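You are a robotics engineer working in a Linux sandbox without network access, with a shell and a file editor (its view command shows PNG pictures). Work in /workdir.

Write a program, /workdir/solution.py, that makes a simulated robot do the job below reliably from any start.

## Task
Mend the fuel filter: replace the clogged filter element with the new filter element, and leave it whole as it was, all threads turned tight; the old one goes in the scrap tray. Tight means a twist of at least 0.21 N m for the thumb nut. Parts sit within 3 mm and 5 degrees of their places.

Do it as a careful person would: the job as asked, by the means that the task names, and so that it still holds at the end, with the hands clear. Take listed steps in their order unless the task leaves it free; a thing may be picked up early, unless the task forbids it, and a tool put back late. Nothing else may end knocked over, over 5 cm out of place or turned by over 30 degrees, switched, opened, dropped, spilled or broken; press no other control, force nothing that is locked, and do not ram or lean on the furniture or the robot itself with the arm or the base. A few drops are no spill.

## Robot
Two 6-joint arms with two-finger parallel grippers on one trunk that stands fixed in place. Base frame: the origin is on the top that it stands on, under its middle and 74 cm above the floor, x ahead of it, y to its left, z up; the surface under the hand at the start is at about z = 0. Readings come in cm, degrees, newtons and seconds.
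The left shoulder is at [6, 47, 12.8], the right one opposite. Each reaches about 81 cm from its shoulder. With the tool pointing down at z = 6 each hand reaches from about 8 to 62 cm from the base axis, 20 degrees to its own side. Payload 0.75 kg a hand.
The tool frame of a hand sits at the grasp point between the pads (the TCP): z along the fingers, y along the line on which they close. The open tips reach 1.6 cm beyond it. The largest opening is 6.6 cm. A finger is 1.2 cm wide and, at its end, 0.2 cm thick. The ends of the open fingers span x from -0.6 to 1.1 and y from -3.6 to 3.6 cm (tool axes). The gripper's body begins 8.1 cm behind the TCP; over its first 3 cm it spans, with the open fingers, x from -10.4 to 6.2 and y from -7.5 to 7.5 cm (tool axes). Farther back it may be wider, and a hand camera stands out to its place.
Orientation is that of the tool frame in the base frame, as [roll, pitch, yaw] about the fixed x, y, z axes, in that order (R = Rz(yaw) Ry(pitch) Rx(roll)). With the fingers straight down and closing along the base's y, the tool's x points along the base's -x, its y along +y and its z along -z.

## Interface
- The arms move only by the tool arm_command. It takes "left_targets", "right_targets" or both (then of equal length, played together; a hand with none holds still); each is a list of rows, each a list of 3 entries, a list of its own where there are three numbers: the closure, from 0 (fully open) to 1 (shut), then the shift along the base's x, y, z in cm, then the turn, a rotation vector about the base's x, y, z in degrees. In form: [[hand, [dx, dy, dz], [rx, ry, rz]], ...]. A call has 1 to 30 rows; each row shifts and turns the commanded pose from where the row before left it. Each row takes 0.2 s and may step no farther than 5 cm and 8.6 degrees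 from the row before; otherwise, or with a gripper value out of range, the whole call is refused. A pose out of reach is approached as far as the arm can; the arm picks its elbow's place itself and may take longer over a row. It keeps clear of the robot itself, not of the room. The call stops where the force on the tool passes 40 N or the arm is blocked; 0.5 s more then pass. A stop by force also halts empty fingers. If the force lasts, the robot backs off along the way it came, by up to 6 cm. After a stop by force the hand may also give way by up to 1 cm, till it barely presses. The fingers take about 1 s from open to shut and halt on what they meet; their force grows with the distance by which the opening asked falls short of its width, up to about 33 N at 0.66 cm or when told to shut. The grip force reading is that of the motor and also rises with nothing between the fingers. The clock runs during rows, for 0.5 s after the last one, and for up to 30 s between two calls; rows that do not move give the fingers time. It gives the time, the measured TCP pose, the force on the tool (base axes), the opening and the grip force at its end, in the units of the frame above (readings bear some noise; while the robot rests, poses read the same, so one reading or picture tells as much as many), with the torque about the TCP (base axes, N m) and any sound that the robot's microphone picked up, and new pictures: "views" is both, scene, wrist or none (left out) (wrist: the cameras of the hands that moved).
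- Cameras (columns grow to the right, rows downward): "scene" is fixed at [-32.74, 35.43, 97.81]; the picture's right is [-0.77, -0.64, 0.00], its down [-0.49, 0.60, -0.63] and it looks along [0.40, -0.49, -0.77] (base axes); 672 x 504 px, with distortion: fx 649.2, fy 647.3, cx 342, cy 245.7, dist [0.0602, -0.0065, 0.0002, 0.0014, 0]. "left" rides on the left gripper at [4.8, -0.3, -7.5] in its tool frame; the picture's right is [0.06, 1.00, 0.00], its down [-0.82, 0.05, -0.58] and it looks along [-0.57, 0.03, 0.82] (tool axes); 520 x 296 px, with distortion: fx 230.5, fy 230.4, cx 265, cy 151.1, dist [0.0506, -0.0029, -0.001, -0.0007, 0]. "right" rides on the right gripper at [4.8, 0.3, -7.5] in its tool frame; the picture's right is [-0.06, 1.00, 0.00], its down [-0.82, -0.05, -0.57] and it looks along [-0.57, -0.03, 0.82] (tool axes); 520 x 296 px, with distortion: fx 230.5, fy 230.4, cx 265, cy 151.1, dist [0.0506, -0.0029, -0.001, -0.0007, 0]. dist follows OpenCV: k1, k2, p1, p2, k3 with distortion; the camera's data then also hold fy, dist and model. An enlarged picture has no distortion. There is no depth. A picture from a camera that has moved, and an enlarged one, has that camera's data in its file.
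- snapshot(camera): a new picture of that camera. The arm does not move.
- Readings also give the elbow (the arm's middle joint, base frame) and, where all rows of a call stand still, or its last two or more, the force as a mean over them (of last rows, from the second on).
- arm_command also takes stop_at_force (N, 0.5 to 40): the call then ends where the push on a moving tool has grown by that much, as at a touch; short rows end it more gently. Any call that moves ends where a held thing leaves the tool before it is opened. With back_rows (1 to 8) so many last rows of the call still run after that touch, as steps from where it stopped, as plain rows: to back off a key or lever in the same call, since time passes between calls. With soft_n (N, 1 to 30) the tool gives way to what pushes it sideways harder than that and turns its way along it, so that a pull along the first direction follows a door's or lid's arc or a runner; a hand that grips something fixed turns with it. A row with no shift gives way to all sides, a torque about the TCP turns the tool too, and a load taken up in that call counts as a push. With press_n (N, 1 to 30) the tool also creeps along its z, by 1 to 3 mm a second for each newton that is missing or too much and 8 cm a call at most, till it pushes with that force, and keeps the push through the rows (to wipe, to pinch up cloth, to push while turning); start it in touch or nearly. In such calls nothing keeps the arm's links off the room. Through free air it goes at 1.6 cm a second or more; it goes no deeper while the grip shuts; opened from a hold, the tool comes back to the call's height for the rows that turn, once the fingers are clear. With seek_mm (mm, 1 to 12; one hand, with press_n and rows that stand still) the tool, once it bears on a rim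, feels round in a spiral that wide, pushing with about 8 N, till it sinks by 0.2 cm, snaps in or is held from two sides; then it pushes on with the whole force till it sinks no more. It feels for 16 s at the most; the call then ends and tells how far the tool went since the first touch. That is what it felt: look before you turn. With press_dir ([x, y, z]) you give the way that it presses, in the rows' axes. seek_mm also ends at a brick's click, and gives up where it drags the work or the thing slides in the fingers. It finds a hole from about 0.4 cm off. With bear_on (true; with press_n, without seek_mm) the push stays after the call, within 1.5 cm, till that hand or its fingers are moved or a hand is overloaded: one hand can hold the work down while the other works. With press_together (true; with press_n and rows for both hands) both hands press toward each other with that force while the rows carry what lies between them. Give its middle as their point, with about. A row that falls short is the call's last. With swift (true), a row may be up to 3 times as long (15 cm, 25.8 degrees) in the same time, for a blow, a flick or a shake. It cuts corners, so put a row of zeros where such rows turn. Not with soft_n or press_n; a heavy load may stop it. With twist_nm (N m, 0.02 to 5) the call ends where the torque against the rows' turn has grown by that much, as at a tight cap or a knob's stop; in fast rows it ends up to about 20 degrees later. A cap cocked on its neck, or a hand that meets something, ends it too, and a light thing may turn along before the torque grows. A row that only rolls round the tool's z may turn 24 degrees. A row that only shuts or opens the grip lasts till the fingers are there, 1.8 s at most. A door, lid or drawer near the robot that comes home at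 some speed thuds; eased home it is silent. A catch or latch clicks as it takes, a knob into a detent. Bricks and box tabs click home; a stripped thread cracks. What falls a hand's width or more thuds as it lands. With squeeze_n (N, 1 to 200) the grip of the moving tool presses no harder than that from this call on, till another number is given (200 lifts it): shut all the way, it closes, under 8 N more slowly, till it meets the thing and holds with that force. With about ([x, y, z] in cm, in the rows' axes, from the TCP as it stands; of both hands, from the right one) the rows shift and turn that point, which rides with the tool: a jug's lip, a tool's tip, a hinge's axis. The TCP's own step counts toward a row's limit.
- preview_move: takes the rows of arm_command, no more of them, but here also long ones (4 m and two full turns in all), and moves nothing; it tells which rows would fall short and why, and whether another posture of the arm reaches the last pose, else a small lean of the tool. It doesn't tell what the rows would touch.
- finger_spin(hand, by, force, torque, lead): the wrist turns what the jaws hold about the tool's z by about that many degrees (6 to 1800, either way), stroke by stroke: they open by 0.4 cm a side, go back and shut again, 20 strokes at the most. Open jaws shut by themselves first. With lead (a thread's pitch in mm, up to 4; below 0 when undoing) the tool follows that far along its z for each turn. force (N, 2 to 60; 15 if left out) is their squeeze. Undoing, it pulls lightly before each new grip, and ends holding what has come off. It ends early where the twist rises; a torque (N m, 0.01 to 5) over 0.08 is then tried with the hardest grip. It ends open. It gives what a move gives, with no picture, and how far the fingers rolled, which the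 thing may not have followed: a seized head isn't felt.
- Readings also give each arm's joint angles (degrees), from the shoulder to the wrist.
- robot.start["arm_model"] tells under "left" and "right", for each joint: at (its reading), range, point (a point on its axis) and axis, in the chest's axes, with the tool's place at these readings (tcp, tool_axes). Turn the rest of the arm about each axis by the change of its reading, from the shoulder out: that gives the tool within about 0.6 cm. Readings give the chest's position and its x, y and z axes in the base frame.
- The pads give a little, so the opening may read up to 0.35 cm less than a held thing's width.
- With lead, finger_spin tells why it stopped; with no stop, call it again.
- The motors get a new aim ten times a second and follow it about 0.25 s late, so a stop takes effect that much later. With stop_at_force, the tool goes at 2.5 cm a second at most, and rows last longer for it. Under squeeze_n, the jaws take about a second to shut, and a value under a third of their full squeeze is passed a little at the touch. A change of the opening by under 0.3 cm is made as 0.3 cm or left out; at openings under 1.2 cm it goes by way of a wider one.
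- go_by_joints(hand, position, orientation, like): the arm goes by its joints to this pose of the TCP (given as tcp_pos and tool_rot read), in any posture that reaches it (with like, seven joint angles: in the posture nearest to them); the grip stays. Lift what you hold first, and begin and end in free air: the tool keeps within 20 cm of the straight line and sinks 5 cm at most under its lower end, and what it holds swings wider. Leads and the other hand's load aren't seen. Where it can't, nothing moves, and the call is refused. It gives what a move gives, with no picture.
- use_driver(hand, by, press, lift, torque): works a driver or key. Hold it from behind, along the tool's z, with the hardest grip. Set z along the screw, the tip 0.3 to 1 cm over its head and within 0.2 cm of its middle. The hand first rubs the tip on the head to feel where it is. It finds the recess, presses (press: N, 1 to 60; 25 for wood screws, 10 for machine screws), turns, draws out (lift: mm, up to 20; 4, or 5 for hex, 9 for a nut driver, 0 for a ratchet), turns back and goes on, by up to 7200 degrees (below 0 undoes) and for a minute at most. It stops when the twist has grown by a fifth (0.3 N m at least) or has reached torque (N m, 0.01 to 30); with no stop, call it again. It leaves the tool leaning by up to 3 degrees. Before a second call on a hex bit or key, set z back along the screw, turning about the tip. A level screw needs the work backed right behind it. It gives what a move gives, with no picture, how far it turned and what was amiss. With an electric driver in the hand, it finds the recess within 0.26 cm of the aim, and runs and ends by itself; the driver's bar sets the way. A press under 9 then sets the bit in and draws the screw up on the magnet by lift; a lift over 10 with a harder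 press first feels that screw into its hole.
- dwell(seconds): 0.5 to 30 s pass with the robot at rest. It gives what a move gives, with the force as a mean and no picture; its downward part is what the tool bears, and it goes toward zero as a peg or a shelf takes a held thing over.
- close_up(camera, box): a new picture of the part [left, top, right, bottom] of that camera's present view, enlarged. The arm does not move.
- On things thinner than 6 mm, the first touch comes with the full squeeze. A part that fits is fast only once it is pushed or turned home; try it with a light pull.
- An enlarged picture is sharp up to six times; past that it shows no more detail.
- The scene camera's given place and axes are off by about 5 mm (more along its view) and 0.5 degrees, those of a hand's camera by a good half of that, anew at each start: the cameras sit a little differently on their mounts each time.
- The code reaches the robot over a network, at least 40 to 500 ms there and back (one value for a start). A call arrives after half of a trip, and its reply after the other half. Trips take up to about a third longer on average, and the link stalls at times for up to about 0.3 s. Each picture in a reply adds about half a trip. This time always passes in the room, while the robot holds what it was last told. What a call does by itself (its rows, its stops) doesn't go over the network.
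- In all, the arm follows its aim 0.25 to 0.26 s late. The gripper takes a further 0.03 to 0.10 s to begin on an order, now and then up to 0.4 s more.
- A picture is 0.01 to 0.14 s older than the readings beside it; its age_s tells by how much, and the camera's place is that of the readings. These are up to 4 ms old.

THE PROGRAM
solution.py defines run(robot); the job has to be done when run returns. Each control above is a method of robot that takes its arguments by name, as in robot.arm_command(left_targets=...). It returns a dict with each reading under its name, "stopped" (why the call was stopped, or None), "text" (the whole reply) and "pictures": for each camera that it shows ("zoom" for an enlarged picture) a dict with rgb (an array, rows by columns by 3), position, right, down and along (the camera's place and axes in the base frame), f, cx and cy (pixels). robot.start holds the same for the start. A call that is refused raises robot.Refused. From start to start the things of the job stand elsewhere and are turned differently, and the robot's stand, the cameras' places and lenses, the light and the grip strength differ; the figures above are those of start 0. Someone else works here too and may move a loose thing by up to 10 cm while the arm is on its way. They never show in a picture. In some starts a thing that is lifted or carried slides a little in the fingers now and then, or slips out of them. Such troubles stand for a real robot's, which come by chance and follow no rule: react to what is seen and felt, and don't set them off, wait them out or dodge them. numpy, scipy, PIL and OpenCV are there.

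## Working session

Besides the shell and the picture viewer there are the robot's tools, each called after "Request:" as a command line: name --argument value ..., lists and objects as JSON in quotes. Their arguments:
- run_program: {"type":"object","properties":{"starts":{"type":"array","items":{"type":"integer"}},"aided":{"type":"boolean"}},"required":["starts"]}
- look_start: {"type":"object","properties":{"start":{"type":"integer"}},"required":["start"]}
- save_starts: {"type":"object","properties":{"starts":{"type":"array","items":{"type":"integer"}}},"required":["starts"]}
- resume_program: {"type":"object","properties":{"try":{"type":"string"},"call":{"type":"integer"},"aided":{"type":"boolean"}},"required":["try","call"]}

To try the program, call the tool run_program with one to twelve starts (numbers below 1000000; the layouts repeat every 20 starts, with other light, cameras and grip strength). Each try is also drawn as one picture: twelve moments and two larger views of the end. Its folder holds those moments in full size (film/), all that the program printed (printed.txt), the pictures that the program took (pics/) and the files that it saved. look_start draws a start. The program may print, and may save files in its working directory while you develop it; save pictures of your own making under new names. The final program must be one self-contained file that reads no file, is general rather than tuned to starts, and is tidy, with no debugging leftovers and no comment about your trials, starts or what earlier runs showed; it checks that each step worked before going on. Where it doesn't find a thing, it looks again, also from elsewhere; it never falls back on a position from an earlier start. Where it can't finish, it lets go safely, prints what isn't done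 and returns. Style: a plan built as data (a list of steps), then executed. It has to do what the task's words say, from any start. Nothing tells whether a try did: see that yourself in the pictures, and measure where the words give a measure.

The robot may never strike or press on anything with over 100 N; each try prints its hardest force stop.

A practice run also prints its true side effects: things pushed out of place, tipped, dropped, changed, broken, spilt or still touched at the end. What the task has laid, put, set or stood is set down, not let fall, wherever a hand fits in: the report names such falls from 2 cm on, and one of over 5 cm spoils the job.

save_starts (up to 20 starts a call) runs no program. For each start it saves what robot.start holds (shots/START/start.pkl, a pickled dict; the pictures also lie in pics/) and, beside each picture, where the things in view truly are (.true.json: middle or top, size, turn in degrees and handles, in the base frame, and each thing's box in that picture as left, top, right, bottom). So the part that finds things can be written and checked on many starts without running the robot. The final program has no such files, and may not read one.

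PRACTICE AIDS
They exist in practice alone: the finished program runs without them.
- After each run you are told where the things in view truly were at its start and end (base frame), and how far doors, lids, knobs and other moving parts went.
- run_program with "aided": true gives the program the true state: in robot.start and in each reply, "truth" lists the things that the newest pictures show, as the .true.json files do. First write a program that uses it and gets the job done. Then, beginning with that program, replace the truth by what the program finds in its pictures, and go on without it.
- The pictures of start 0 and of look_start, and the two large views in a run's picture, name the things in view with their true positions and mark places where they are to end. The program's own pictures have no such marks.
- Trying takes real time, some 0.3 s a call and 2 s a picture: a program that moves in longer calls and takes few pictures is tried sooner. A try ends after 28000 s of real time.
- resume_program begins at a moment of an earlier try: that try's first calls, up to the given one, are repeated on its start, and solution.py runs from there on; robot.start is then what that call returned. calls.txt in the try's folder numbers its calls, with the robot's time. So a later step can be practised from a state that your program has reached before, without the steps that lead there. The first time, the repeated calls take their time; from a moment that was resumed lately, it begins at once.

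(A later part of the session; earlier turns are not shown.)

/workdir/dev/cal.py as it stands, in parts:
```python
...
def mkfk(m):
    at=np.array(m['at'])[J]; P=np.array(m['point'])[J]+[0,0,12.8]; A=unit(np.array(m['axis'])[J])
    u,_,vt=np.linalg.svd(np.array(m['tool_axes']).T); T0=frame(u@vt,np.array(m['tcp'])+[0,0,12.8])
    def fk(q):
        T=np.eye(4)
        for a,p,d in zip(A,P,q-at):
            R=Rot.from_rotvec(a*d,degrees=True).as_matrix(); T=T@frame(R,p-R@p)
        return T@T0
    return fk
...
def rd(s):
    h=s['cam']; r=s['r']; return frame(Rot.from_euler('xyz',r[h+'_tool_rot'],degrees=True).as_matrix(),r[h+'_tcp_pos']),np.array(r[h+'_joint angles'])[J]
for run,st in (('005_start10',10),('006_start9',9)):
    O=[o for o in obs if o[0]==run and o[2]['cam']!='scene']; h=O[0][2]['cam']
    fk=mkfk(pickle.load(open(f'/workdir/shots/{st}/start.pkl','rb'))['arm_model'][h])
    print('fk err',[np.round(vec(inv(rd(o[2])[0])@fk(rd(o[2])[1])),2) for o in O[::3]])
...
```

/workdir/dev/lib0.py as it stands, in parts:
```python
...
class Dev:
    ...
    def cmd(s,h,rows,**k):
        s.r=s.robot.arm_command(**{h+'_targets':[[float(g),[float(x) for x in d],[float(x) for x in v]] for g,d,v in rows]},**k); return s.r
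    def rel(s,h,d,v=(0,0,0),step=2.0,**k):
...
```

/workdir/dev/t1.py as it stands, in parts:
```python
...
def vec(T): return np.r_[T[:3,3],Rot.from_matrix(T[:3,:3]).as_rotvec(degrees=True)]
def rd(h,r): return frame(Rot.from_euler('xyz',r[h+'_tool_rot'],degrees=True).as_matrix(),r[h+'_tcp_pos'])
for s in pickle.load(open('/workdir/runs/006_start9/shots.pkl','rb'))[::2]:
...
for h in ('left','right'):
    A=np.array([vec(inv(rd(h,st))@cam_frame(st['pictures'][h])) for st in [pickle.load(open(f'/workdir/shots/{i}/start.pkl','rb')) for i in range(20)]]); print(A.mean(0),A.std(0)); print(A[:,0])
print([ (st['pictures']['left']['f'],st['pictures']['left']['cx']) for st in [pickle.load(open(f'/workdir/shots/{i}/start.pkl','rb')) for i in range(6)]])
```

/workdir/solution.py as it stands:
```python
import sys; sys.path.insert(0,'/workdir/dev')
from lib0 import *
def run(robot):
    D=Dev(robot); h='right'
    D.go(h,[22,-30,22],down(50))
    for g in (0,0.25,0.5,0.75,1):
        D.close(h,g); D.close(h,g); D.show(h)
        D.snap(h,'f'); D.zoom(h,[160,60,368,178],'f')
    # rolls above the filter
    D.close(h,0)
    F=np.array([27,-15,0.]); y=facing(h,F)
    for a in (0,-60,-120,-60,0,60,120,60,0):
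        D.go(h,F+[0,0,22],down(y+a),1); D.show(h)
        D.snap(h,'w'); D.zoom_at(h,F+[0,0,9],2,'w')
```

```bash
mkdir -p /workdir/src; cd /workdir; cat > src/10_head.py <<'E'
"""Replace the element of a fuel filter: nut off, cover off, elements swapped, cover on, nut tight.

Lengths are in cm and angles in degrees. Poses are 4 x 4 matrices in the base frame.
"""
from collections import namedtuple

import cv2
import numpy as np
from numpy.linalg import inv, norm
from scipy.optimize import least_squares
from scipy.spatial.transform import Rotation


class Trouble(Exception):
    """A step did not work out, but may be tried again."""


# ---------------------------------------------------------------- geometry

def unit(v):
    return v / (norm(v, axis=-1, keepdims=True) + 1e-12)


def frame(rotation=None, place=(0, 0, 0)):
    pose = np.eye(4)
    pose[:3, 3] = place
    if rotation is not None:
        pose[:3, :3] = rotation
    return pose


def shift(x=0.0, y=0.0, z=0.0):
    return frame(place=(x, y, z))


def turn(x=0.0, y=0.0, z=0.0):
    return frame(cv2.Rodrigues(np.radians(np.array([x, y, z], float)))[0])


def from_vector(v):
    """The pose with this shift and rotation vector."""
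    return shift(*v[:3]) @ turn(*v[3:])


def to_vector(pose):
    return np.r_[pose[:3, 3], Rotation.from_matrix(pose[:3, :3]).as_rotvec(degrees=True)]


def change(a, b):
    """The shift and the turn, both in base axes, that lead from pose a to pose b."""
    return to_vector(frame(b[:3, :3] @ a[:3, :3].T, b[:3, 3] - a[:3, 3]))


def changed(pose, v):
    return frame(turn(*v[3:])[:3, :3] @ pose[:3, :3], pose[:3, 3] + v[:3])


def apply(pose, points):
    return np.asarray(points, float) @ pose[:3, :3].T + pose[:3, 3]


def axes_frame(axes, place):
    u, _, vt = np.linalg.svd(np.array(axes, float).T)
    return frame(u @ vt, place)


def bearing(v):
    return np.degrees(np.arctan2(v[1], v[0]))


def heading(angle):
    return np.array([np.cos(np.radians(angle)), np.sin(np.radians(angle)), 0.0])


def wrap(angle):
    return (angle + 180) % 360 - 180


def lean(pose):
    """The angle between the pose's z and the upright."""
    return np.degrees(np.arccos(np.clip(pose[2, 2], -1, 1)))


def swing(a, b):
    """The least rotation that takes direction a to direction b."""
    return frame(Rotation.align_vectors([b], [a])[0].as_matrix())


def hand_pose(place, yaw, tilt=0.0):
    """Fingers down, the camera looking toward yaw, the tips raised that way by tilt."""
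    return shift(*place) @ turn(z=yaw) @ turn(y=180 - tilt)


E
cat > src/40_arm.py <<'E'
# ---------------------------------------------------------------- arms

JOINTS = [0, 1, 3, 4, 5, 6]
OPEN_WIDTH = 6.6


class Arm:
    """One arm. Its joints read off by fixed offsets; poses given to it are true ones."""

    def __init__(self, link, side):
        self.link, self.side = link, side
        start = link.reply
        model = start["arm_model"][side]
        chest = axes_frame(start["chest axes"], start["chest position"])
        self.zero = np.array(model["at"])[JOINTS]
        self.limits = np.array(model["range"])[JOINTS]
        self.points = apply(chest, model["point"])[JOINTS]
        self.axes = unit(np.array(model["axis"])[JOINTS] @ chest[:3, :3].T)
        self.home = chest @ axes_frame(model["tool_axes"], model["tcp"])
        self.shoulder = self.points[1]
        self.offsets = np.zeros(6)
        self.mount = inv(self.reading()) @ given_pose(start["pictures"][side])
        self.aim = self.reading()
        self.closure = 0.0

    def value(self, name):
        return np.array(self.link.reply[f"{self.side}_{name}"])

    def joints(self):
        return self.value("joint angles")[JOINTS]

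    def reading(self):
        rotation = Rotation.from_euler("xyz", self.value("tool_rot"), degrees=True)
        return frame(rotation.as_matrix(), self.value("tcp_pos"))

    def chain(self, joints):
        """The tool's pose and the arm's Jacobian at these joint angles."""
        pose, axes, points = np.eye(4), [], []
        for axis, point, angle in zip(self.axes, self.points, joints - self.zero):
            axes.append(pose[:3, :3] @ axis)
            points.append(apply(pose, point))
            rotation = cv2.Rodrigues(axis * np.radians(angle))[0]
            pose = pose @ frame(rotation, point - rotation @ point)
        pose = pose @ self.home
        levers = np.radians(np.cross(axes, pose[:3, 3] - np.array(points)))
        return pose, np.c_[levers, axes].T

    def solve(self, pose):
        """The joint angles for a pose with the elbow up, or None if it is out of reach."""
        wrist = apply(pose, apply(inv(self.home), self.points[4])) - self.shoulder
        upper, fore = norm(self.points[2] - self.shoulder), norm(self.points[4] - self.points[2])
        if norm(wrist) > upper + fore - 0.3:
            return None
        waist = wrap(bearing(wrist) - bearing(self.points[4] - self.shoulder)) * self.axes[0, 2]
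        joints = np.array([self.zero[0] + waist, 15.0, 70.0, 0.0, 80.0, 0.0])
        for _ in range(25):
            reached, jacobian = self.chain(joints)
            error = change(reached, pose)
            if norm(error) < 0.01:
                joints = wrap(joints)
                return joints if (abs(joints - self.limits.mean(1)) < np.ptp(self.limits, axis=1) / 2).all() else None
            step = np.linalg.lstsq(jacobian, error, rcond=None)[0]
            joints = joints + step * min(1.0, 40 / abs(step).max())
        return None

    def corrected(self, reading, joints, offsets):
        return self.chain(joints + offsets)[0] @ inv(self.chain(joints)[0]) @ reading

    def pose(self):
        return self.corrected(self.reading(), self.joints(), self.offsets)

    def as_read(self, pose):
        joints = self.solve(pose)
        if joints is None:
            raise Trouble(f"the {self.side} arm cannot reach {pose[:3, 3].round(1)}")
        return self.corrected(pose, joints, -self.offsets)

    def facing(self, place):
        return bearing(np.asarray(place)[:2] - self.shoulder[:2])

    def play(self, aims, **options):
        """Command these poses, one a row. True if the arm went through all of them."""
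        for first in range(0, len(aims), 30):
            rows = []
            for aim in aims[first:first + 30]:
                step = change(self.aim, aim)
                rows.append([self.closure, step[:3].tolist(), step[3:].tolist()])
                self.aim = aim
            if self.link.call("arm_command", **{f"{self.side}_targets": rows}, **options)["stopped"]:
                self.aim = self.reading()
                return False
        return True

    def line(self, goal, pace=1.5, start=None):
        """Aims from the present one to goal, about pace apart."""
        start = self.aim if start is None else start
        step = change(start, goal)
        count = int(max(norm(step[:3]) / pace, norm(step[3:]) / 6)) + 1
        return [changed(start, step * (k + 1) / count) for k in range(count)]


E
cat > dev/exp1.py <<'E'
import time
LOG=open('log.txt','a'); np.set_printoptions(precision=2,suppress=True,linewidth=200)
def log(*a): print(*a,file=LOG,flush=True)
def given_pose(p): return axes_frame([p['right'],p['down'],p['along']],p['position'])
class Link:
    def __init__(s,robot): s.robot=robot; s.reply=dict(robot.start)
    def call(s,name,**k):
        r=getattr(s.robot,name)(**k); s.reply.update(r); return r
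def run(robot):
    L=Link(robot); A=Arm(L,'left'); F=np.array([27,5,20.]); rng=np.random.default_rng(0)
    T=hand_pose(F,A.facing(F)); q0=A.solve(T); log(q0)
    def rep(tag): log(tag,L.reply['clock'],change(A.aim,A.reading()),A.joints()-A.solve(A.aim),A.value('contact_force'))
    def wig(n,amp,hold):
        out=[]; y=A.facing(F); ax=unit(heading(y)*1+heading(y+90)*0.8+[0,0,0.0])
        for k in range(n): out+=[changed(A.aim,np.r_[0,0,0,ax*amp*(1-k/n)*(-1)**k])]*hold
        return out+[A.aim]
    t=time.time()
    for mode in ((0,0,0),(10,2.5,1),(8,2,2),(14,2,2)):
        for k in range(4):
            A.play(A.line(changed(T,np.r_[unit(rng.normal(size=3))*2.5,rng.normal(size=3)*3]))); 
            A.play(A.line(T)); 
            if mode[0]: A.play(wig(*mode))
            rep(mode)
    log('real',time.time()-t)
    A.play(A.line(shift(z=8)@T)); rep('up')
    for k in range(10): A.play(A.line(shift(z=-1)@A.aim,0.5)); rep('down')
    for k in range(3): L.call('dwell',seconds=3); rep('dwell')
E
cat src/10_head.py src/40_arm.py dev/exp1.py > solution.py
```

```text
(no output)
```

Request:
run_program --starts '[10]' --aided true

```text
start 10: the program ran to its end; ended at 117 s after 58 calls; force stops 0; side effects: none; picture: runs/007_start10/film.png
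truly, at the start (base frame, cm): new filter element middle [28.4, -13.1, 4.1], turned 99.0 degrees; filter cover middle [27.0, 5.0, 9.7], turned -90.0 degrees; thumb nut middle [27.0, 5.0, 13.5], turned -90.0 degrees; scrap top [30.0, 26.0, 0.4], turned -90.0 degrees; scrap tray middle [30.0, 26.0, 1.8], turned -90.0 degrees; valve pack middle [29.4, 41.0, 1.1], turned 180.0 degrees; leaflet middle [58.3, 1.5, 13.3], turned -95.0 degrees
truly, at the end (base frame, cm): new filter element middle [28.4, -13.1, 4.1], turned 99.0 degrees; filter cover middle [27.0, 5.0, 9.7], turned -90.0 degrees; thumb nut middle [27.0, 5.0, 13.5], turned -90.0 degrees; scrap top [30.0, 26.0, 0.4], turned -90.0 degrees; scrap tray middle [30.0, 26.0, 1.8], turned -90.0 degrees; leaflet middle [58.3, 1.5, 13.3], turned -95.0 degrees; valve pack middle [29.4, 41.0, 1.1], turned 180.0 degrees
```

```bash
cd /workdir; d=$(ls -d runs/* | tail -1); cat $d/log.txt
```

```text
[63.43 22.62 63.98  0.   93.43 -0.04]
(0, 0, 0) 3.9 [1.02 1.51 0.09 0.49 0.75 6.91] [-2.13 -1.42  2.02  0.5   0.07  4.74] [ 3.8 -2.7  0.6]
(0, 0, 0) 6.1 [0.98 1.95 0.14 0.21 1.04 6.32] [-2.63 -2.42  3.52  0.9  -0.43  3.84] [ 0.2  4.9 -1.8]
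(0, 0, 0) 8.3 [0.34 1.57 0.   0.76 0.89 6.21] [-1.53 -2.02  3.22  0.5  -0.13  4.74] [-0.6  2.9 -3.3]
(0, 0, 0) 10.5 [0.65 1.82 0.11 1.   1.27 6.42] [-2.03 -1.92  2.82  0.7   0.57  4.44] [ 0.1  4.6 -4.4]
(10, 2.5, 1) 15.8 [0.69 1.43 0.01 0.47 1.19 6.12] [-1.93 -1.52  2.32  0.8   0.07  4.24] [ 1.6 -0.4 -1.3]
(10, 2.5, 1) 20.9 [0.58 1.33 0.03 0.52 1.1  6.02] [-1.73 -1.42  2.22  0.8   0.17  4.34] [ 1.3 -1.1  0. ]
(10, 2.5, 1) 26.1 [ 0.34  1.32 -0.09  0.78  1.47  5.62] [-1.53 -1.32  2.42  1.    0.27  4.14] [-0.2  0.1 -0.8]
(10, 2.5, 1) 31.2 [ 0.42  1.35 -0.24  0.83  1.39  5.72] [-1.63 -1.32  2.52  0.9   0.17  4.24] [ 1.6 -0.4 -1. ]
(8, 2, 2) 37.4 [0.58 1.3  0.02 0.39 1.14 6.02] [-1.73 -1.52  2.32  0.9  -0.03  4.34] [ 1.6 -1.2 -0.9]
(8, 2, 2) 43.8 [ 0.45  1.35 -0.02  0.52  1.33  5.72] [-1.73 -1.52  2.42  1.    0.07  4.14] [ 2.5 -0.3 -1.3]
(8, 2, 2) 50.1 [ 0.56  1.4  -0.2   0.21  1.04  5.92] [-1.83 -1.92  3.32  0.9  -0.73  4.14] [ 2.  -1.5 -0.4]
(8, 2, 2) 56.3 [ 0.36  1.54 -0.57  1.09  1.53  5.72] [-1.63 -1.62  3.62  0.9  -0.43  4.14] [ 0.   0.8 -2. ]
(14, 2, 2) 65.0 [ 0.57  1.49 -0.27  0.62  0.93  6.01] [-1.73 -1.72  3.22  0.6  -0.53  4.34] [ 2.3 -0.1 -1.5]
(14, 2, 2) 73.7 [ 0.52  1.53 -0.35  0.75  1.11  5.92] [-1.73 -1.72  3.42  0.7  -0.53  4.24] [ 1.3 -0.5 -1.5]
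(14, 2, 2) 82.6 [ 0.49  1.56 -0.4   1.06  1.17  5.72] [-1.63 -1.62  3.22  0.6  -0.23  4.14] [ 1.3  0.3 -1.6]
(14, 2, 2) 91.4 [ 0.47  1.54 -0.43  0.92  1.21  5.92] [-1.73 -1.62  3.42  0.7  -0.43  4.24] [ 1.2  0.4 -2.5]
real 80.487149477005
up 93.3 [ 1.36  1.94 -0.39  1.06  0.96  7.21] [-2.73 -2.63  5.15  0.4  -1.15  4.64] [ 1.3  5.5 -3. ]
down 94.6 [1.6  1.83 0.22 0.19 0.46 7.41] [-2.93 -2.13  3.03  0.4  -0.53  4.54] [5.4 0.9 5.1]
down 95.9 [ 1.52  1.72 -0.27  0.8   0.81  7.21] [-2.83 -1.52  3.05  0.4  -0.47  4.54] [ 4.4 -0.1  3. ]
down 97.2 [1.45 1.61 0.19 0.09 0.63 7.11] [-2.73 -1.71  2.36  0.5  -0.28  4.54] [ 5.   0.6 -2.4]
down 98.4 [1.39 1.74 0.16 0.23 0.6  7.11] [-2.73 -1.86  2.74  0.5  -0.32  4.54] [ 4.4 -0.9  2.7]
down 99.7 [1.44 1.72 0.16 0.15 0.55 7.01] [-2.73 -1.86  2.61  0.4  -0.38  4.44] [ 4.2 -2.1  3.7]
down 101.0 [1.39 1.73 0.16 0.32 0.65 7.01] [-2.63 -1.78  2.48  0.4  -0.13  4.34] [ 3.6 -2.5  3. ]
down 102.3 [ 1.08  1.62 -0.03  0.58  0.8   6.61] [-2.33 -1.51  2.52  0.5  -0.15  4.34] [ 3.2 -1.   0.5]
down 103.6 [ 0.74  1.4  -0.16  0.71  0.98  6.21] [-1.83 -1.32  2.42  0.6  -0.03  4.34] [ 2.2 -3.5  0.1]
down 104.9 [ 0.62  1.36 -0.22  0.8   1.03  5.92] [-1.73 -1.23  2.35  0.6   0.04  4.24] [ 1.5 -2.4  1. ]
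down 106.2 [ 0.58  1.39 -0.32  0.8   1.03  5.92] [-1.63 -1.21  2.51  0.6  -0.04  4.24] [ 1.4 -3.4  0. ]
dwell 109.9 [ 0.54  1.38 -0.32  0.8   1.03  5.92] [-1.63 -1.31  2.61  0.6  -0.14  4.24] [ 1.1 -1.9  0.1]
dwell 113.5 [ 0.52  1.38 -0.3   0.8   1.03  5.82] [-1.63 -1.41  2.71  0.6  -0.14  4.24] [ 0.4 -3.5  1. ]
dwell 117.2 [ 0.48  1.39 -0.29  0.8   1.03  5.82] [-1.53 -1.41  2.71  0.6  -0.14  4.24] [ 0.9 -2.3  0.2]
```

```bash
cd /workdir; python3 - <<'E'
s=open('dev/exp1.py').read()
s=s.replace("    T=hand_pose(F","    B=Arm(L,'right'); B.play(B.line(hand_pose([28,-40,32],10),4))\n    T=hand_pose(F")
s=s.replace("((0,0,0),(10,2.5,1),(8,2,2),(14,2,2))","((0,0,0),(10,2.5,1),(6,2.5,1),(6,1.8,2))").replace("range(4)","range(3)")
open('dev/exp1.py','w').write(s)
E
cat src/10_head.py src/40_arm.py dev/exp1.py > solution.py
```

```text
(no output)
```

Request:
run_program --starts '[10]' --aided true

```text
start 10: the program ran to its end; ended at 82 s after 48 calls; force stops 0; side effects: none; picture: runs/008_start10/film.png
truly, at the start (base frame, cm): new filter element middle [28.4, -13.1, 4.1], turned 99.0 degrees; filter cover middle [27.0, 5.0, 9.7], turned -90.0 degrees; thumb nut middle [27.0, 5.0, 13.5], turned -90.0 degrees; scrap top [30.0, 26.0, 0.4], turned -90.0 degrees; scrap tray middle [30.0, 26.0, 1.8], turned -90.0 degrees; valve pack middle [29.4, 41.0, 1.1], turned 180.0 degrees; leaflet middle [58.3, 1.5, 13.3], turned -95.0 degrees
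truly, at the end (base frame, cm): new filter element middle [28.4, -13.1, 4.1], turned 99.0 degrees; filter cover middle [27.0, 5.0, 9.7], turned -90.0 degrees; thumb nut middle [27.0, 5.0, 13.5], turned -90.0 degrees; scrap top [30.0, 26.0, 0.4], turned -90.0 degrees; scrap tray middle [30.0, 26.0, 1.8], turned -90.0 degrees; leaflet middle [58.3, 1.5, 13.3], turned -95.0 degrees; valve pack middle [29.4, 41.0, 1.1], turned 180.0 degrees; duct tape middle [59.0, -50.0, 2.4], turned -30.0 degrees
```

```bash
cd /workdir; d=$(ls -d runs/* | tail -1); cat $d/log.txt
```

```text
[63.43 22.62 63.98  0.   93.43 -0.04]
(0, 0, 0) 6.4 [ 0.03 -0.07 -0.79  0.8   1.3   0.52] [-0.33  1.08 -0.18  0.8   0.37  0.24] [ 2.1 -3.5  1.4]
(0, 0, 0) 8.6 [-0.1   0.28 -0.19 -0.04  0.98 -0.19] [-0.43 -0.42  1.02  0.9  -0.23 -0.56] [-1.1  2.5 -0.7]
(0, 0, 0) 10.8 [-0.33  0.18 -0.13 -0.31  0.85  0.01] [-0.13 -0.72  1.32  0.9  -0.53 -0.06] [-1.4  1.4 -1.8]
(10, 2.5, 1) 16.0 [-0.12  0.01 -0.39  0.22  1.12 -0.08] [-0.23  0.28  0.32  0.9   0.07 -0.36] [ 1.2 -2.6  0.7]
(10, 2.5, 1) 21.2 [-0.16  0.07 -0.44  0.36  1.3   0.02] [-0.33  0.28  0.42  1.    0.17 -0.16] [-0.1 -0.5 -0.1]
(10, 2.5, 1) 26.3 [-0.06  0.11 -0.44  0.31  1.16 -0.08] [-0.33  0.28  0.42  0.9   0.07 -0.36] [-0.4  1.3 -0.6]
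(6, 2.5, 1) 30.6 [-0.17 -0.11 -0.86  0.4   1.21  0.12] [-0.13  0.68  0.52  0.9  -0.23  0.14] [ 0.5 -3.6  1. ]
(6, 2.5, 1) 34.8 [-0.05  0.07 -0.76  0.58  1.3   0.12] [-0.33  0.58  0.52  0.9  -0.03 -0.16] [ 0.6 -1.8 -0.6]
(6, 2.5, 1) 39.5 [-0.01 -0.05 -0.7   0.31  1.16 -0.08] [-0.33  0.58  0.42  0.9  -0.23 -0.36] [ 1.5 -3.1  0.5]
(6, 1.8, 2) 44.9 [ 0.02  0.04 -0.45 -0.    1.12  0.01] [-0.53  0.18  0.52  1.   -0.23 -0.36] [ 0. -1.  0.]
(6, 1.8, 2) 50.4 [ 0.01 -0.05 -0.41 -0.18  1.25  0.01] [-0.43  0.28  0.42  1.2  -0.23 -0.36] [ 0.6 -2.3  0.5]
(6, 1.8, 2) 56.0 [-0.12  0.08 -0.52  0.13  1.3   0.12] [-0.43  0.28  0.62  1.1  -0.13 -0.26] [-0.8 -0.9 -0.3]
real 43.249818325042725
up 58.1 [-0.04  0.03 -0.06 -0.22  1.12 -0.19] [-0.43  0.07 -0.05  1.2   0.25 -0.16] [-1.   2.2 -1.4]
down 59.4 [ 0.14 -0.32 -0.87  0.49  1.48 -0.18] [-0.43  1.47 -0.57  1.2   0.37 -0.16] [ 1.9 -4.1  1.7]
down 60.6 [ 0.12 -0.24 -0.87  0.49  1.48 -0.08] [-0.43  1.08 -0.05  1.2   0.03 -0.16] [ 2.  -3.3  1.9]
down 61.9 [ 0.09 -0.22 -0.88  0.58  1.52 -0.08] [-0.43  1.19 -0.14  1.2   0.12 -0.16] [ 1.  -3.1  1.3]
down 63.2 [ 0.08 -0.25 -0.95  0.49  1.48  0.02] [-0.43  1.24 -0.16  1.1   0.08 -0.16] [ 0.9 -4.2  1.4]
down 64.5 [ 0.05 -0.21 -0.9   0.49  1.48  0.02] [-0.43  1.14  0.01  1.1   0.12 -0.26] [ 2.7 -5.   1.7]
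down 65.8 [ 0.08 -0.23 -0.81  0.49  1.48  0.02] [-0.43  1.22 -0.42  1.1   0.37 -0.26] [ 2.7 -3.6  1.9]
down 67.1 [ 0.   -0.1  -0.79  0.58  1.52  0.12] [-0.43  0.99  0.02  1.1   0.15 -0.26] [ 1.9 -4.1  0.8]
down 68.4 [-0.04 -0.07 -0.78  0.58  1.52  0.12] [-0.43  0.98  0.12  1.1   0.17 -0.26] [ 2.  -4.1  1.6]
down 69.7 [-0.04 -0.05 -0.74  0.58  1.52  0.12] [-0.43  0.87  0.05  1.1   0.24 -0.26] [ 1.9 -4.3  0.1]
down 71.0 [-0.04 -0.08 -0.66  0.49  1.48  0.12] [-0.43  0.89 -0.09  1.1   0.26 -0.26] [ 0.5 -3.4 -0.1]
dwell 74.7 [-0.05 -0.05 -0.64  0.4   1.43  0.12] [-0.43  0.79  0.01  1.1   0.26 -0.26] [ 1.8 -2.1  0.4]
dwell 78.3 [-0.06 -0.03 -0.62  0.4   1.43  0.12] [-0.43  0.79  0.01  1.1   0.26 -0.26] [ 1.5 -2.5 -0.8]
dwell 82.0 [-0.05  0.01 -0.59  0.4   1.43  0.12] [-0.43  0.69  0.11  1.1   0.26 -0.26] [ 0.6 -1.9  0.4]
```

```bash
cd /workdir; cat > src/40_arm.py <<'E'
# ---------------------------------------------------------------- arms

JOINTS = [0, 1, 3, 4, 5, 6]
OPEN_WIDTH = 6.6


class Arm:
    """One arm, driven in true poses.

    Its joints read off by `offsets`, and friction keeps each `slack` behind its aim.
    Both are learnt while it works.
    """

    def __init__(self, link, side):
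        self.link, self.side = link, side
        start = link.reply
        model = start["arm_model"][side]
        chest = axes_frame(start["chest axes"], start["chest position"])
        self.zero = np.array(model["at"])[JOINTS]
        self.limits = np.array(model["range"])[JOINTS]
        self.points = apply(chest, model["point"])[JOINTS]
        self.axes = unit(np.array(model["axis"])[JOINTS] @ chest[:3, :3].T)
        self.home = chest @ axes_frame(model["tool_axes"], model["tcp"])
        self.shoulder = self.points[1]
        self.wrist = apply(inv(self.home), self.points[4])
        self.span = norm(self.points[2] - self.shoulder) + norm(self.points[4] - self.points[2])
        self.offsets = np.zeros(6)
        self.slack = np.array([0.3, 0.6, 0.5, 0.3, 0.3, 0.3])
        self.mount = inv(self.reading()) @ given_pose(start["pictures"][side])
        self.aim = self.reading()
        self.closure = 0.0

    def value(self, name):
        return np.array(self.link.reply[f"{self.side}_{name}"])

    def reading(self):
        rotation = Rotation.from_euler("xyz", self.value("tool_rot"), degrees=True)
        return frame(rotation.as_matrix(), self.value("tcp_pos"))

    def joints(self):
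        """The joint readings, refined by the finer reading of the tool's place."""
        joints = self.value("joint angles")[JOINTS]
        pose, jacobian = self.chain(joints)
        weights = np.array([10, 10, 10, 1, 1, 1])
        rows = np.r_[jacobian * weights[:, None], np.eye(6)]
        errors = np.r_[change(pose, self.reading()) * weights, np.zeros(6)]
        return joints + np.linalg.lstsq(rows, errors, rcond=None)[0]

    def chain(self, joints):
        """The tool's pose and the arm's Jacobian at these joint angles."""
        pose, axes, points = np.eye(4), [], []
        for axis, point, angle in zip(self.axes, self.points, joints - self.zero):
            axes.append(pose[:3, :3] @ axis)
            points.append(apply(pose, point))
            rotation = cv2.Rodrigues(axis * np.radians(angle))[0]
            pose = pose @ frame(rotation, point - rotation @ point)
        pose = pose @ self.home
        levers = np.radians(np.cross(axes, pose[:3, 3] - np.array(points)))
        return pose, np.c_[levers, axes].T

    def pose(self):
        return self.chain(self.joints() + self.offsets)[0]

    def facing(self, place):
        return bearing(np.asarray(place)[:2] - self.shoulder[:2])

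    def solve(self, pose, near=None, spare=0.5):
        """The joint readings at a pose, elbow up; None unless it is in reach with cm to spare."""
        wrist = apply(pose, self.wrist)
        if norm(wrist - self.shoulder) > self.span - spare:
            return None
        if near is None:
            waist = wrap(self.facing(wrist) - self.facing(self.points[4])) * self.axes[0, 2]
            near = np.array([self.zero[0] + waist, 15, 70, 0, 80, 0])
            near[5] = to_vector(inv(self.chain(near)[0]) @ pose)[5] * np.sign(self.axes[5] @ self.home[:3, 2])
        joints = near
        for _ in range(25):
            reached, jacobian = self.chain(joints + self.offsets)
            error = change(reached, pose)
            if norm(error) < 0.01:
                inside = (joints > self.limits[:, 0] + 2) & (joints < self.limits[:, 1] - 2)
                return joints if inside.all() else None
            step = np.linalg.lstsq(jacobian, error, rcond=None)[0]
            joints = joints + step * min(1.0, 30 / abs(step).max())
        return None

    def play(self, aims, **options):
        """Command these poses, one a row. True if the arm went through all of them."""
        rows = []
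        for aim in aims:
            step = change(self.aim, aim)
            count = int(max(norm(step[:3]) / 4.9, norm(step[3:]) / 8.4)) + 1
            rows += [[self.closure, (step[:3] / count).tolist(), (step[3:] / count).tolist()]] * count
            self.aim = aim
        for first in range(0, len(rows), 30):
            targets = {f"{self.side}_targets": rows[first:first + 30]}
            if self.link.call("arm_command", **targets, **options)["stopped"]:
                self.aim = self.reading()
                return False
        return True

    def drive(self, track, **options):
        """Go through these joint readings, each joint's aim leading it by its slack."""
        aims, last, way = [], self.joints(), np.zeros(6)
        for joints in track:
            moving = abs(joints - last) > 0.06
            way = np.where(moving, np.sign(joints - last), way)
            last = np.where(moving, joints, last)
            aims.append(self.chain(joints + way * self.slack)[0])
        return self.play(aims + [aims[-1], self.chain(track[-1])[0]], **options)

    def follow(self, poses, **options):
        track = []
        for pose in poses:
            track.append(self.solve(pose, track[-1] if track else self.joints()))
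            if track[-1] is None:
                raise Trouble(f"the {self.side} arm cannot reach {pose[:3, 3].round(1)}")
        return self.drive(track, **options)

    def move(self, goal, pace=1.0, **options):
        """Go straight to goal, by pace cm a row. Returns how far from it the tool ends."""
        start = self.pose()
        step = change(start, goal)
        count = int(max(norm(step[:3]) / pace, norm(step[3:]) / 7)) + 1
        self.follow([changed(start, step * (k + 1) / count) for k in range(count)], **options)
        return change(goal, self.pose())

    def trim(self, goal):
        """In free air, rock the joints round goal to learn their slack and where the aim lies."""
        centre = self.solve(goal, self.joints())
        if centre is None:
            raise Trouble(f"the {self.side} arm cannot reach {goal[:3, 3].round(1)}")
        facing = self.facing(goal[:3, 3])
        way = np.sign(np.linalg.solve(self.chain(centre)[1], np.r_[0, 0, 0, heading(facing + 45)]))
        self.drive([centre - 0.6 * way, centre - 0.6 * way, centre + 0.3 * way, centre + 1.2 * way])
        out = self.joints() - (centre + 1.2 * way)
        self.drive([centre + 0.6 * way, centre])
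        back = self.joints() - centre
        self.slack = np.clip(self.slack - (out - back) * way / 2, 0.05, 2.0)
        self.aim = self.chain(centre + (out + back) / 2)[0]

    def settle(self, goal, within=0.04):
        """Creep to a goal close by."""
        error = change(goal, self.pose())
        for _ in range(3):
            if norm(error[:3]) < within and norm(error[3:]) < 6 * within:
                break
            error = self.move(goal)
        return error


E
cat > dev/exp1.py <<'E'
import time
LOG=open('log.txt','a'); np.set_printoptions(precision=2,suppress=True,linewidth=200)
def log(*a): print(*a,file=LOG,flush=True)
def given_pose(p): return axes_frame([p['right'],p['down'],p['along']],p['position'])
class Link:
    def __init__(s,robot): s.robot=robot; s.reply=dict(robot.start)
    def call(s,name,**k):
        r=getattr(s.robot,name)(**k); s.reply.update(r); return r
def run(robot):
    L=Link(robot); A=Arm(L,'right'); F=np.array([24,-20,25.])
    for F in ([20,-14,26],[26,-4,26]):
        T=hand_pose(F,A.facing(F))
        def rep(tag,T): log(tag,L.reply['clock'],change(T,A.pose()),A.joints()-A.solve(T),A.slack)
        A.move(T,3); rep('move',T)
        A.trim(T); rep('trim',T); A.settle(T); rep('settle',T)
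        A.trim(T); rep('trim',T); A.settle(T); rep('settle',T)
        for k in range(3): T=shift(z=-2)@T; A.move(T,0.5); rep('down',T)
        T=shift(x=.1)@T; A.move(T); rep('x',T)
        T=shift(y=.1)@T; A.move(T); rep('y',T)
        T=shift(z=6)@T; A.move(T); rep('up',T)
E
cat src/10_head.py src/40_arm.py dev/exp1.py > solution.py
```

```text
(no output)
```

Request:
run_program --starts '[9]' --aided true

```text
start 9: the program ran to its end; ended at 54 s after 34 calls; force stops 0; side effects: none; picture: runs/009_start9/film.png
truly, at the start (base frame, cm): new filter element middle [16.3, -24.6, 4.1], turned 92.0 degrees; filter cover middle [27.0, -15.0, 9.7], turned -90.0 degrees; thumb nut middle [27.0, -15.0, 13.5], turned -90.0 degrees; scrap top [30.0, 6.0, 0.4], turned -90.0 degrees; leaflet middle [53.7, -14.4, 13.3], turned -93.0 degrees; valve pack middle [29.4, 21.0, 1.1], turned 180.0 degrees; ball bearing middle [3.4, -11.0, 0.7], turned -97.0 degrees
truly, at the end (base frame, cm): new filter element middle [16.3, -24.6, 4.1], turned 92.0 degrees; filter cover middle [27.0, -15.0, 9.7], turned -90.0 degrees; thumb nut middle [27.0, -15.0, 13.5], turned -90.0 degrees; scrap top [30.0, 6.0, 0.4], turned -90.0 degrees; scrap tray middle [30.0, 6.0, 1.8], turned -90.0 degrees; leaflet middle [53.7, -14.4, 13.3], turned -93.0 degrees; ball bearing middle [3.4, -11.0, 0.7], turned -97.0 degrees; valve pack middle [29.4, 21.0, 1.1], turned 180.0 degrees
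```

```bash
cd /workdir; d=$(ls -d runs/* | tail -1); cat $d/log.txt
```

```text
move 3.0 [-0.28 -0.17 -0.49 -0.63  0.81  0.1 ] [ 0.03  0.01  0.92  0.5  -0.03 -0.02] [0.3 0.6 0.5 0.3 0.3 0.3]
trim 6.2 [-0.1  -0.03 -0.21 -0.18  0.7   0.24] [-0.19  0.14  0.22  0.58  0.08 -0.37] [0.31 0.57 0.61 0.36 0.26 0.44]
settle 9.9 [ 0.04  0.16 -0.    0.08  0.2  -0.02] [-0.08  0.34 -0.42  0.22  0.08 -0.04] [0.31 0.57 0.61 0.36 0.26 0.44]
trim 13.2 [-0.13  0.11 -0.02 -0.12  0.18  0.11] [ 0.19  0.23 -0.24  0.12  0.19  0.09] [0.22 0.55 0.49 0.36 0.35 0.49]
settle 16.9 [ 0.06 -0.05 -0.01 -0.1  -0.05 -0.03] [-0.07  0.01 -0.01 -0.08  0.07 -0.05] [0.22 0.55 0.49 0.36 0.35 0.49]
down 18.7 [ 0.03  0.   -0.03  0.26 -0.11 -0.01] [-0.05 -0.17  0.25  0.   -0.37 -0.03] [0.22 0.55 0.49 0.36 0.35 0.49]
down 20.5 [ 0.03 -0.16 -0.1  -0.21 -0.12 -0.01] [-0.04 -0.16  0.38 -0.19 -0.08 -0.03] [0.22 0.55 0.49 0.36 0.35 0.49]
down 22.3 [-0.07 -0.26 -0.05 -0.12  0.05 -0.02] [-0.06 -0.4   0.58 -0.   -0.04 -0.04] [0.22 0.55 0.49 0.36 0.35 0.49]
x 23.6 [-0.03 -0.23 -0.08 -0.29  0.13 -0.11] [-0.1  -0.2   0.39  0.    0.13  0.01] [0.22 0.55 0.49 0.36 0.35 0.49]
y 24.8 [ 0.07 -0.15  0.02  0.13 -0.24 -0.08] [-0.11 -0.35  0.38 -0.17 -0.25 -0.01] [0.22 0.55 0.49 0.36 0.35 0.49]
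up 27.0 [ 0.01 -0.13 -0.01 -0.29  0.14 -0.09] [-0.11  0.    0.01  0.02  0.31 -0.02] [0.22 0.55 0.49 0.36 0.35 0.49]
move 28.9 [ 0.13 -0.01 -0.44 -0.43 -0.01 -0.07] [-0.06  0.13  0.66 -0.21 -0.41 -0.05] [0.22 0.55 0.49 0.36 0.35 0.49]
trim 32.1 [ 0.21 -0.01 -0.71 -0.71  0.22 -0.17] [-0.19  0.37  0.81 -0.11 -0.44 -0.05] [0.25 0.63 0.17 0.25 0.27 0.39]
settle 35.8 [ 0.01  0.02 -0.25 -0.17  0.07  0.04] [ 0.    0.02  0.46 -0.01 -0.3  -0.04] [0.25 0.63 0.17 0.25 0.27 0.39]
trim 39.0 [ 0.19  0.22 -0.1   0.18 -0.19  0.05] [-0.06  0.53 -0.68 -0.1  -0.09 -0.13] [0.29 0.87 0.34 0.24 0.08 0.33]
settle 42.7 [ 0.08  0.03  0.08  0.12 -0.16 -0.19] [-0.03  0.09 -0.3  -0.1   0.04  0.13] [0.29 0.87 0.34 0.24 0.08 0.33]
down 44.8 [-0.07 -0.1   0.24  0.03  0.11 -0.06] [-0.02 -0.15 -0.24  0.11  0.41  0.06] [0.29 0.87 0.34 0.24 0.08 0.33]
down 46.8 [ 0.04 -0.12  0.03  0.25 -0.22 -0.15] [-0.06 -0.51  0.75 -0.1  -0.57  0.07] [0.29 0.87 0.34 0.24 0.08 0.33]
down 48.8 [-0.04 -0.23 -0.32 -0.43  0.09 -0.08] [-0.03 -0.23  0.97 -0.1  -0.32  0.04] [0.29 0.87 0.34 0.24 0.08 0.33]
x 50.1 [-0.04 -0.32 -0.31 -0.52  0.23 -0.17] [-0.11 -0.3   1.08 -0.01 -0.2   0.06] [0.29 0.87 0.34 0.24 0.08 0.33]
y 51.3 [-0.12 -0.3  -0.26 -0.22  0.22 -0.17] [-0.07 -0.56  1.39  0.11 -0.53  0.11] [0.29 0.87 0.34 0.24 0.08 0.33]
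up 53.7 [-0.12 -0.17  0.03 -0.24 -0.   -0.01] [ 0.09 -0.39  0.58 -0.11  0.02  0.07] [0.29 0.87 0.34 0.24 0.08 0.33]
```

```bash
cd /workdir; cat > dev/exp1.py <<'E'
import time,pickle
LOG=open('log.txt','a'); np.set_printoptions(precision=2,suppress=True,linewidth=200)
def log(*a): print(*a,file=LOG,flush=True)
def given_pose(p): return axes_frame([p['right'],p['down'],p['along']],p['position'])
class Link:
    def __init__(s,robot): s.robot=robot; s.reply=dict(robot.start)
    def call(s,name,**k):
        r=getattr(s.robot,name)(**k); s.reply.update(r); return r
def run(robot):
    L=Link(robot); A=Arm(L,'right'); F=[26,-4,24]
    T=hand_pose(F,A.facing(F)); A.move(T,3); q=A.solve(T); D=[]
    way=np.array([1,1,-1,1,1,1.])
    def go(x,n=1):
        A.play([A.chain(q+way*x)[0]]*n); D.append((L.reply['clock'],x,(A.joints()-q)*way,A.value('contact_force')))
    for x in np.r_[np.arange(0,3.01,.3),np.arange(3,-3.01,-.3),np.arange(-3,0.01,.3)]: go(x)
    for x in (0,0,0,0,3,3,3,3,3,3,3,0,0,0,0,0,0): go(x)
    for k in range(6): go(0,15)
    for x in (.4,.4,.4,.4,.4,.4,.4,.4): go(x,5)
    pickle.dump(D,open('d.pkl','wb'))
E
cat src/10_head.py src/40_arm.py dev/exp1.py > solution.py; cat > dev/plot.py <<'E'
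import numpy as np, cv2
def plot(series,name,W=1200,H=600):
    im=np.full((H,W,3),255,np.uint8); X=np.concatenate([s[0] for s in series]); Y=np.concatenate([s[1] for s in series])
    x0,x1,y0,y1=X.min(),X.max(),Y.min(),Y.max()
    f=lambda x,y:(int(40+(x-x0)/(x1-x0)*(W-60)),int(H-20-(y-y0)/(y1-y0)*(H-40)))
    st=10**np.floor(np.log10((y1-y0)/3))
    for y in np.arange(np.ceil(y0/st)*st,y1,st): cv2.line(im,f(x0,y),f(x1,y),(220,220,220)); cv2.putText(im,f'{y:.2g}',(2,f(x0,y)[1]),0,.4,(0,0,0))
    for x in np.linspace(x0,x1,11): cv2.putText(im,f'{x:.3g}',(f(x,y0)[0],H-4),0,.4,(0,0,0))
    C=[(0,0,0),(0,0,255),(0,160,0),(255,0,0),(0,170,220),(200,0,200),(200,200,0),(128,128,128)]
    for k,(x,y,l) in enumerate(series):
        P=[f(a,b) for a,b in zip(x,y)]; cv2.polylines(im,[np.array(P)],False,C[k%8],1,cv2.LINE_AA); [cv2.circle(im,p,2,C[k%8],-1) for p in P]; cv2.putText(im,l,(W-120,20+15*k),0,.5,C[k%8])
    cv2.imwrite(name,im)
E
```

```text
(no output)
```

Request:
run_program --starts '[9]' --aided true

```text
start 9: the program ran to its end; ended at 88 s after 75 calls; force stops 0; side effects: none; picture: runs/010_start9/film.png
truly, at the start (base frame, cm): new filter element middle [16.3, -24.6, 4.1], turned 92.0 degrees; filter cover middle [27.0, -15.0, 9.7], turned -90.0 degrees; thumb nut middle [27.0, -15.0, 13.5], turned -90.0 degrees; scrap top [30.0, 6.0, 0.4], turned -90.0 degrees; leaflet middle [53.7, -14.4, 13.3], turned -93.0 degrees; valve pack middle [29.4, 21.0, 1.1], turned 180.0 degrees; ball bearing middle [3.4, -11.0, 0.7], turned -97.0 degrees
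truly, at the end (base frame, cm): new filter element middle [16.3, -24.6, 4.1], turned 92.0 degrees; filter cover middle [27.0, -15.0, 9.7], turned -90.0 degrees; thumb nut middle [27.0, -15.0, 13.5], turned -90.0 degrees; scrap top [30.0, 6.0, 0.4], turned -90.0 degrees; scrap tray middle [30.0, 6.0, 1.8], turned -90.0 degrees; ball bearing middle [3.4, -11.0, 0.7], turned -97.0 degrees; leaflet middle [53.7, -14.4, 13.3], turned -93.0 degrees; valve pack middle [29.4, 21.0, 1.1], turned 180.0 degrees
```

```bash
cd /workdir; d=$(ls -d runs/* | tail -1); python3 -c "
import sys,pickle,numpy as np; sys.path.insert(0,'dev')
from plot import plot
D=pickle.load(open('$d/d.pkl','rb')); t=np.array([d[0] for d in D]); x=np.array([d[1] for d in D]); Q=np.array([d[2] for d in D])
plot([(t,x,'aim')]+[(t,Q[:,j],n) for j,n in enumerate('waist shoulder elbow froll wpitch wroll'.split())],'pics/m.png',1400,700)"
```

```text
(no output)
```

View /workdir/pics/m.png

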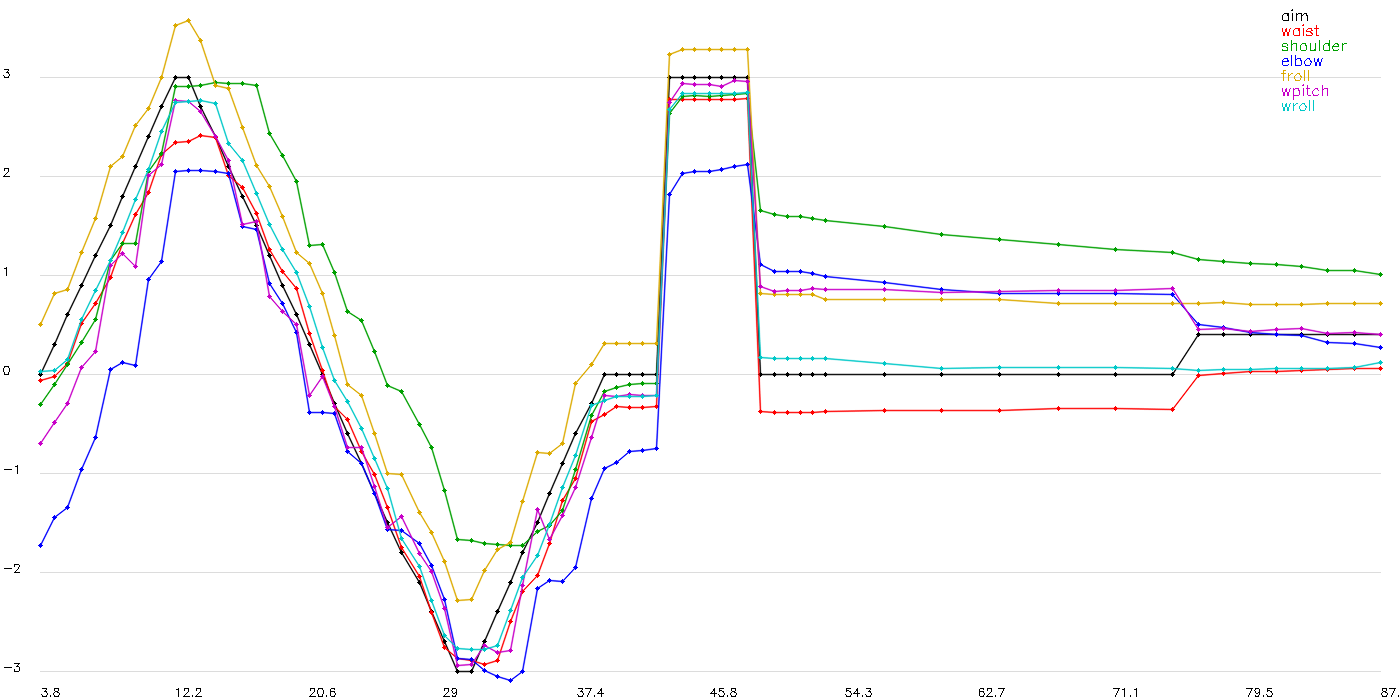

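```bash
cd /workdir; python3 - <<'E'
s=open('dev/exp1.py').read()
i=s.index("    way=np.array")
s=s[:i]+'''    base=A.aim.copy()
    def go(xs):
        A.play([shift(z=x)@base for x in xs]); D.append((L.reply['clock'],xs[-1],(A.joints()-q),A.solve(shift(z=xs[-1])@base)-q))
    for x in np.arange(0,-2.51,-.1): go([x])
    for x in np.arange(-3,-5.1,-.5): go([x])
    for x in np.arange(-5.5,-7.6,-.5): go([x+.004*k for k in range(5,-1,-1)])
    go([-4]); go([-4]); go([-4.01]); go([-4.02]); go([-4.0]); go([-3.95])
    go([0]); go([0]); go([-0.01]); go([-0.02]); go([0]); go([.05])
    pickle.dump(D,open('d.pkl','wb'))
'''
open('dev/exp1.py','w').write(s)
E
cat src/10_head.py src/40_arm.py dev/exp1.py > solution.py
```

```text
(no output)
```

Request:
run_program --starts '[9]' --aided true

```text
start 9: the program ran to its end; ended at 48 s after 49 calls; force stops 0; side effects: none; picture: runs/011_start9/film.png
truly, at the start (base frame, cm): new filter element middle [16.3, -24.6, 4.1], turned 92.0 degrees; filter cover middle [27.0, -15.0, 9.7], turned -90.0 degrees; thumb nut middle [27.0, -15.0, 13.5], turned -90.0 degrees; scrap top [30.0, 6.0, 0.4], turned -90.0 degrees; leaflet middle [53.7, -14.4, 13.3], turned -93.0 degrees; valve pack middle [29.4, 21.0, 1.1], turned 180.0 degrees; ball bearing middle [3.4, -11.0, 0.7], turned -97.0 degrees
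truly, at the end (base frame, cm): new filter element middle [16.3, -24.6, 4.1], turned 92.0 degrees; filter cover middle [27.0, -15.0, 9.7], turned -90.0 degrees; thumb nut middle [27.0, -15.0, 13.5], turned -90.0 degrees; scrap top [30.0, 6.0, 0.4], turned -90.0 degrees; scrap tray middle [30.0, 6.0, 1.8], turned -90.0 degrees; leaflet middle [53.7, -14.4, 13.3], turned -93.0 degrees; ball bearing middle [3.4, -11.0, 0.7], turned -97.0 degrees; valve pack middle [29.4, 21.0, 1.1], turned 180.0 degrees
```

```bash
cd /workdir; d=$(ls -d runs/* | tail -1); python3 -c "
import sys,pickle,numpy as np; sys.path.insert(0,'dev')
from plot import plot
D=pickle.load(open('$d/d.pkl','rb')); t=np.arange(len(D)); x=np.array([d[1] for d in D]); Q=np.array([d[2] for d in D]); A=np.array([d[3] for d in D])
plot([(t,x/4,'aim/4')]+[(t,(Q-A)[:,j],n) for j,n in enumerate('waist shoulder elbow froll wpitch wroll'.split())],'pics/m.png',1200,500)"
```

```text
(no output)
```

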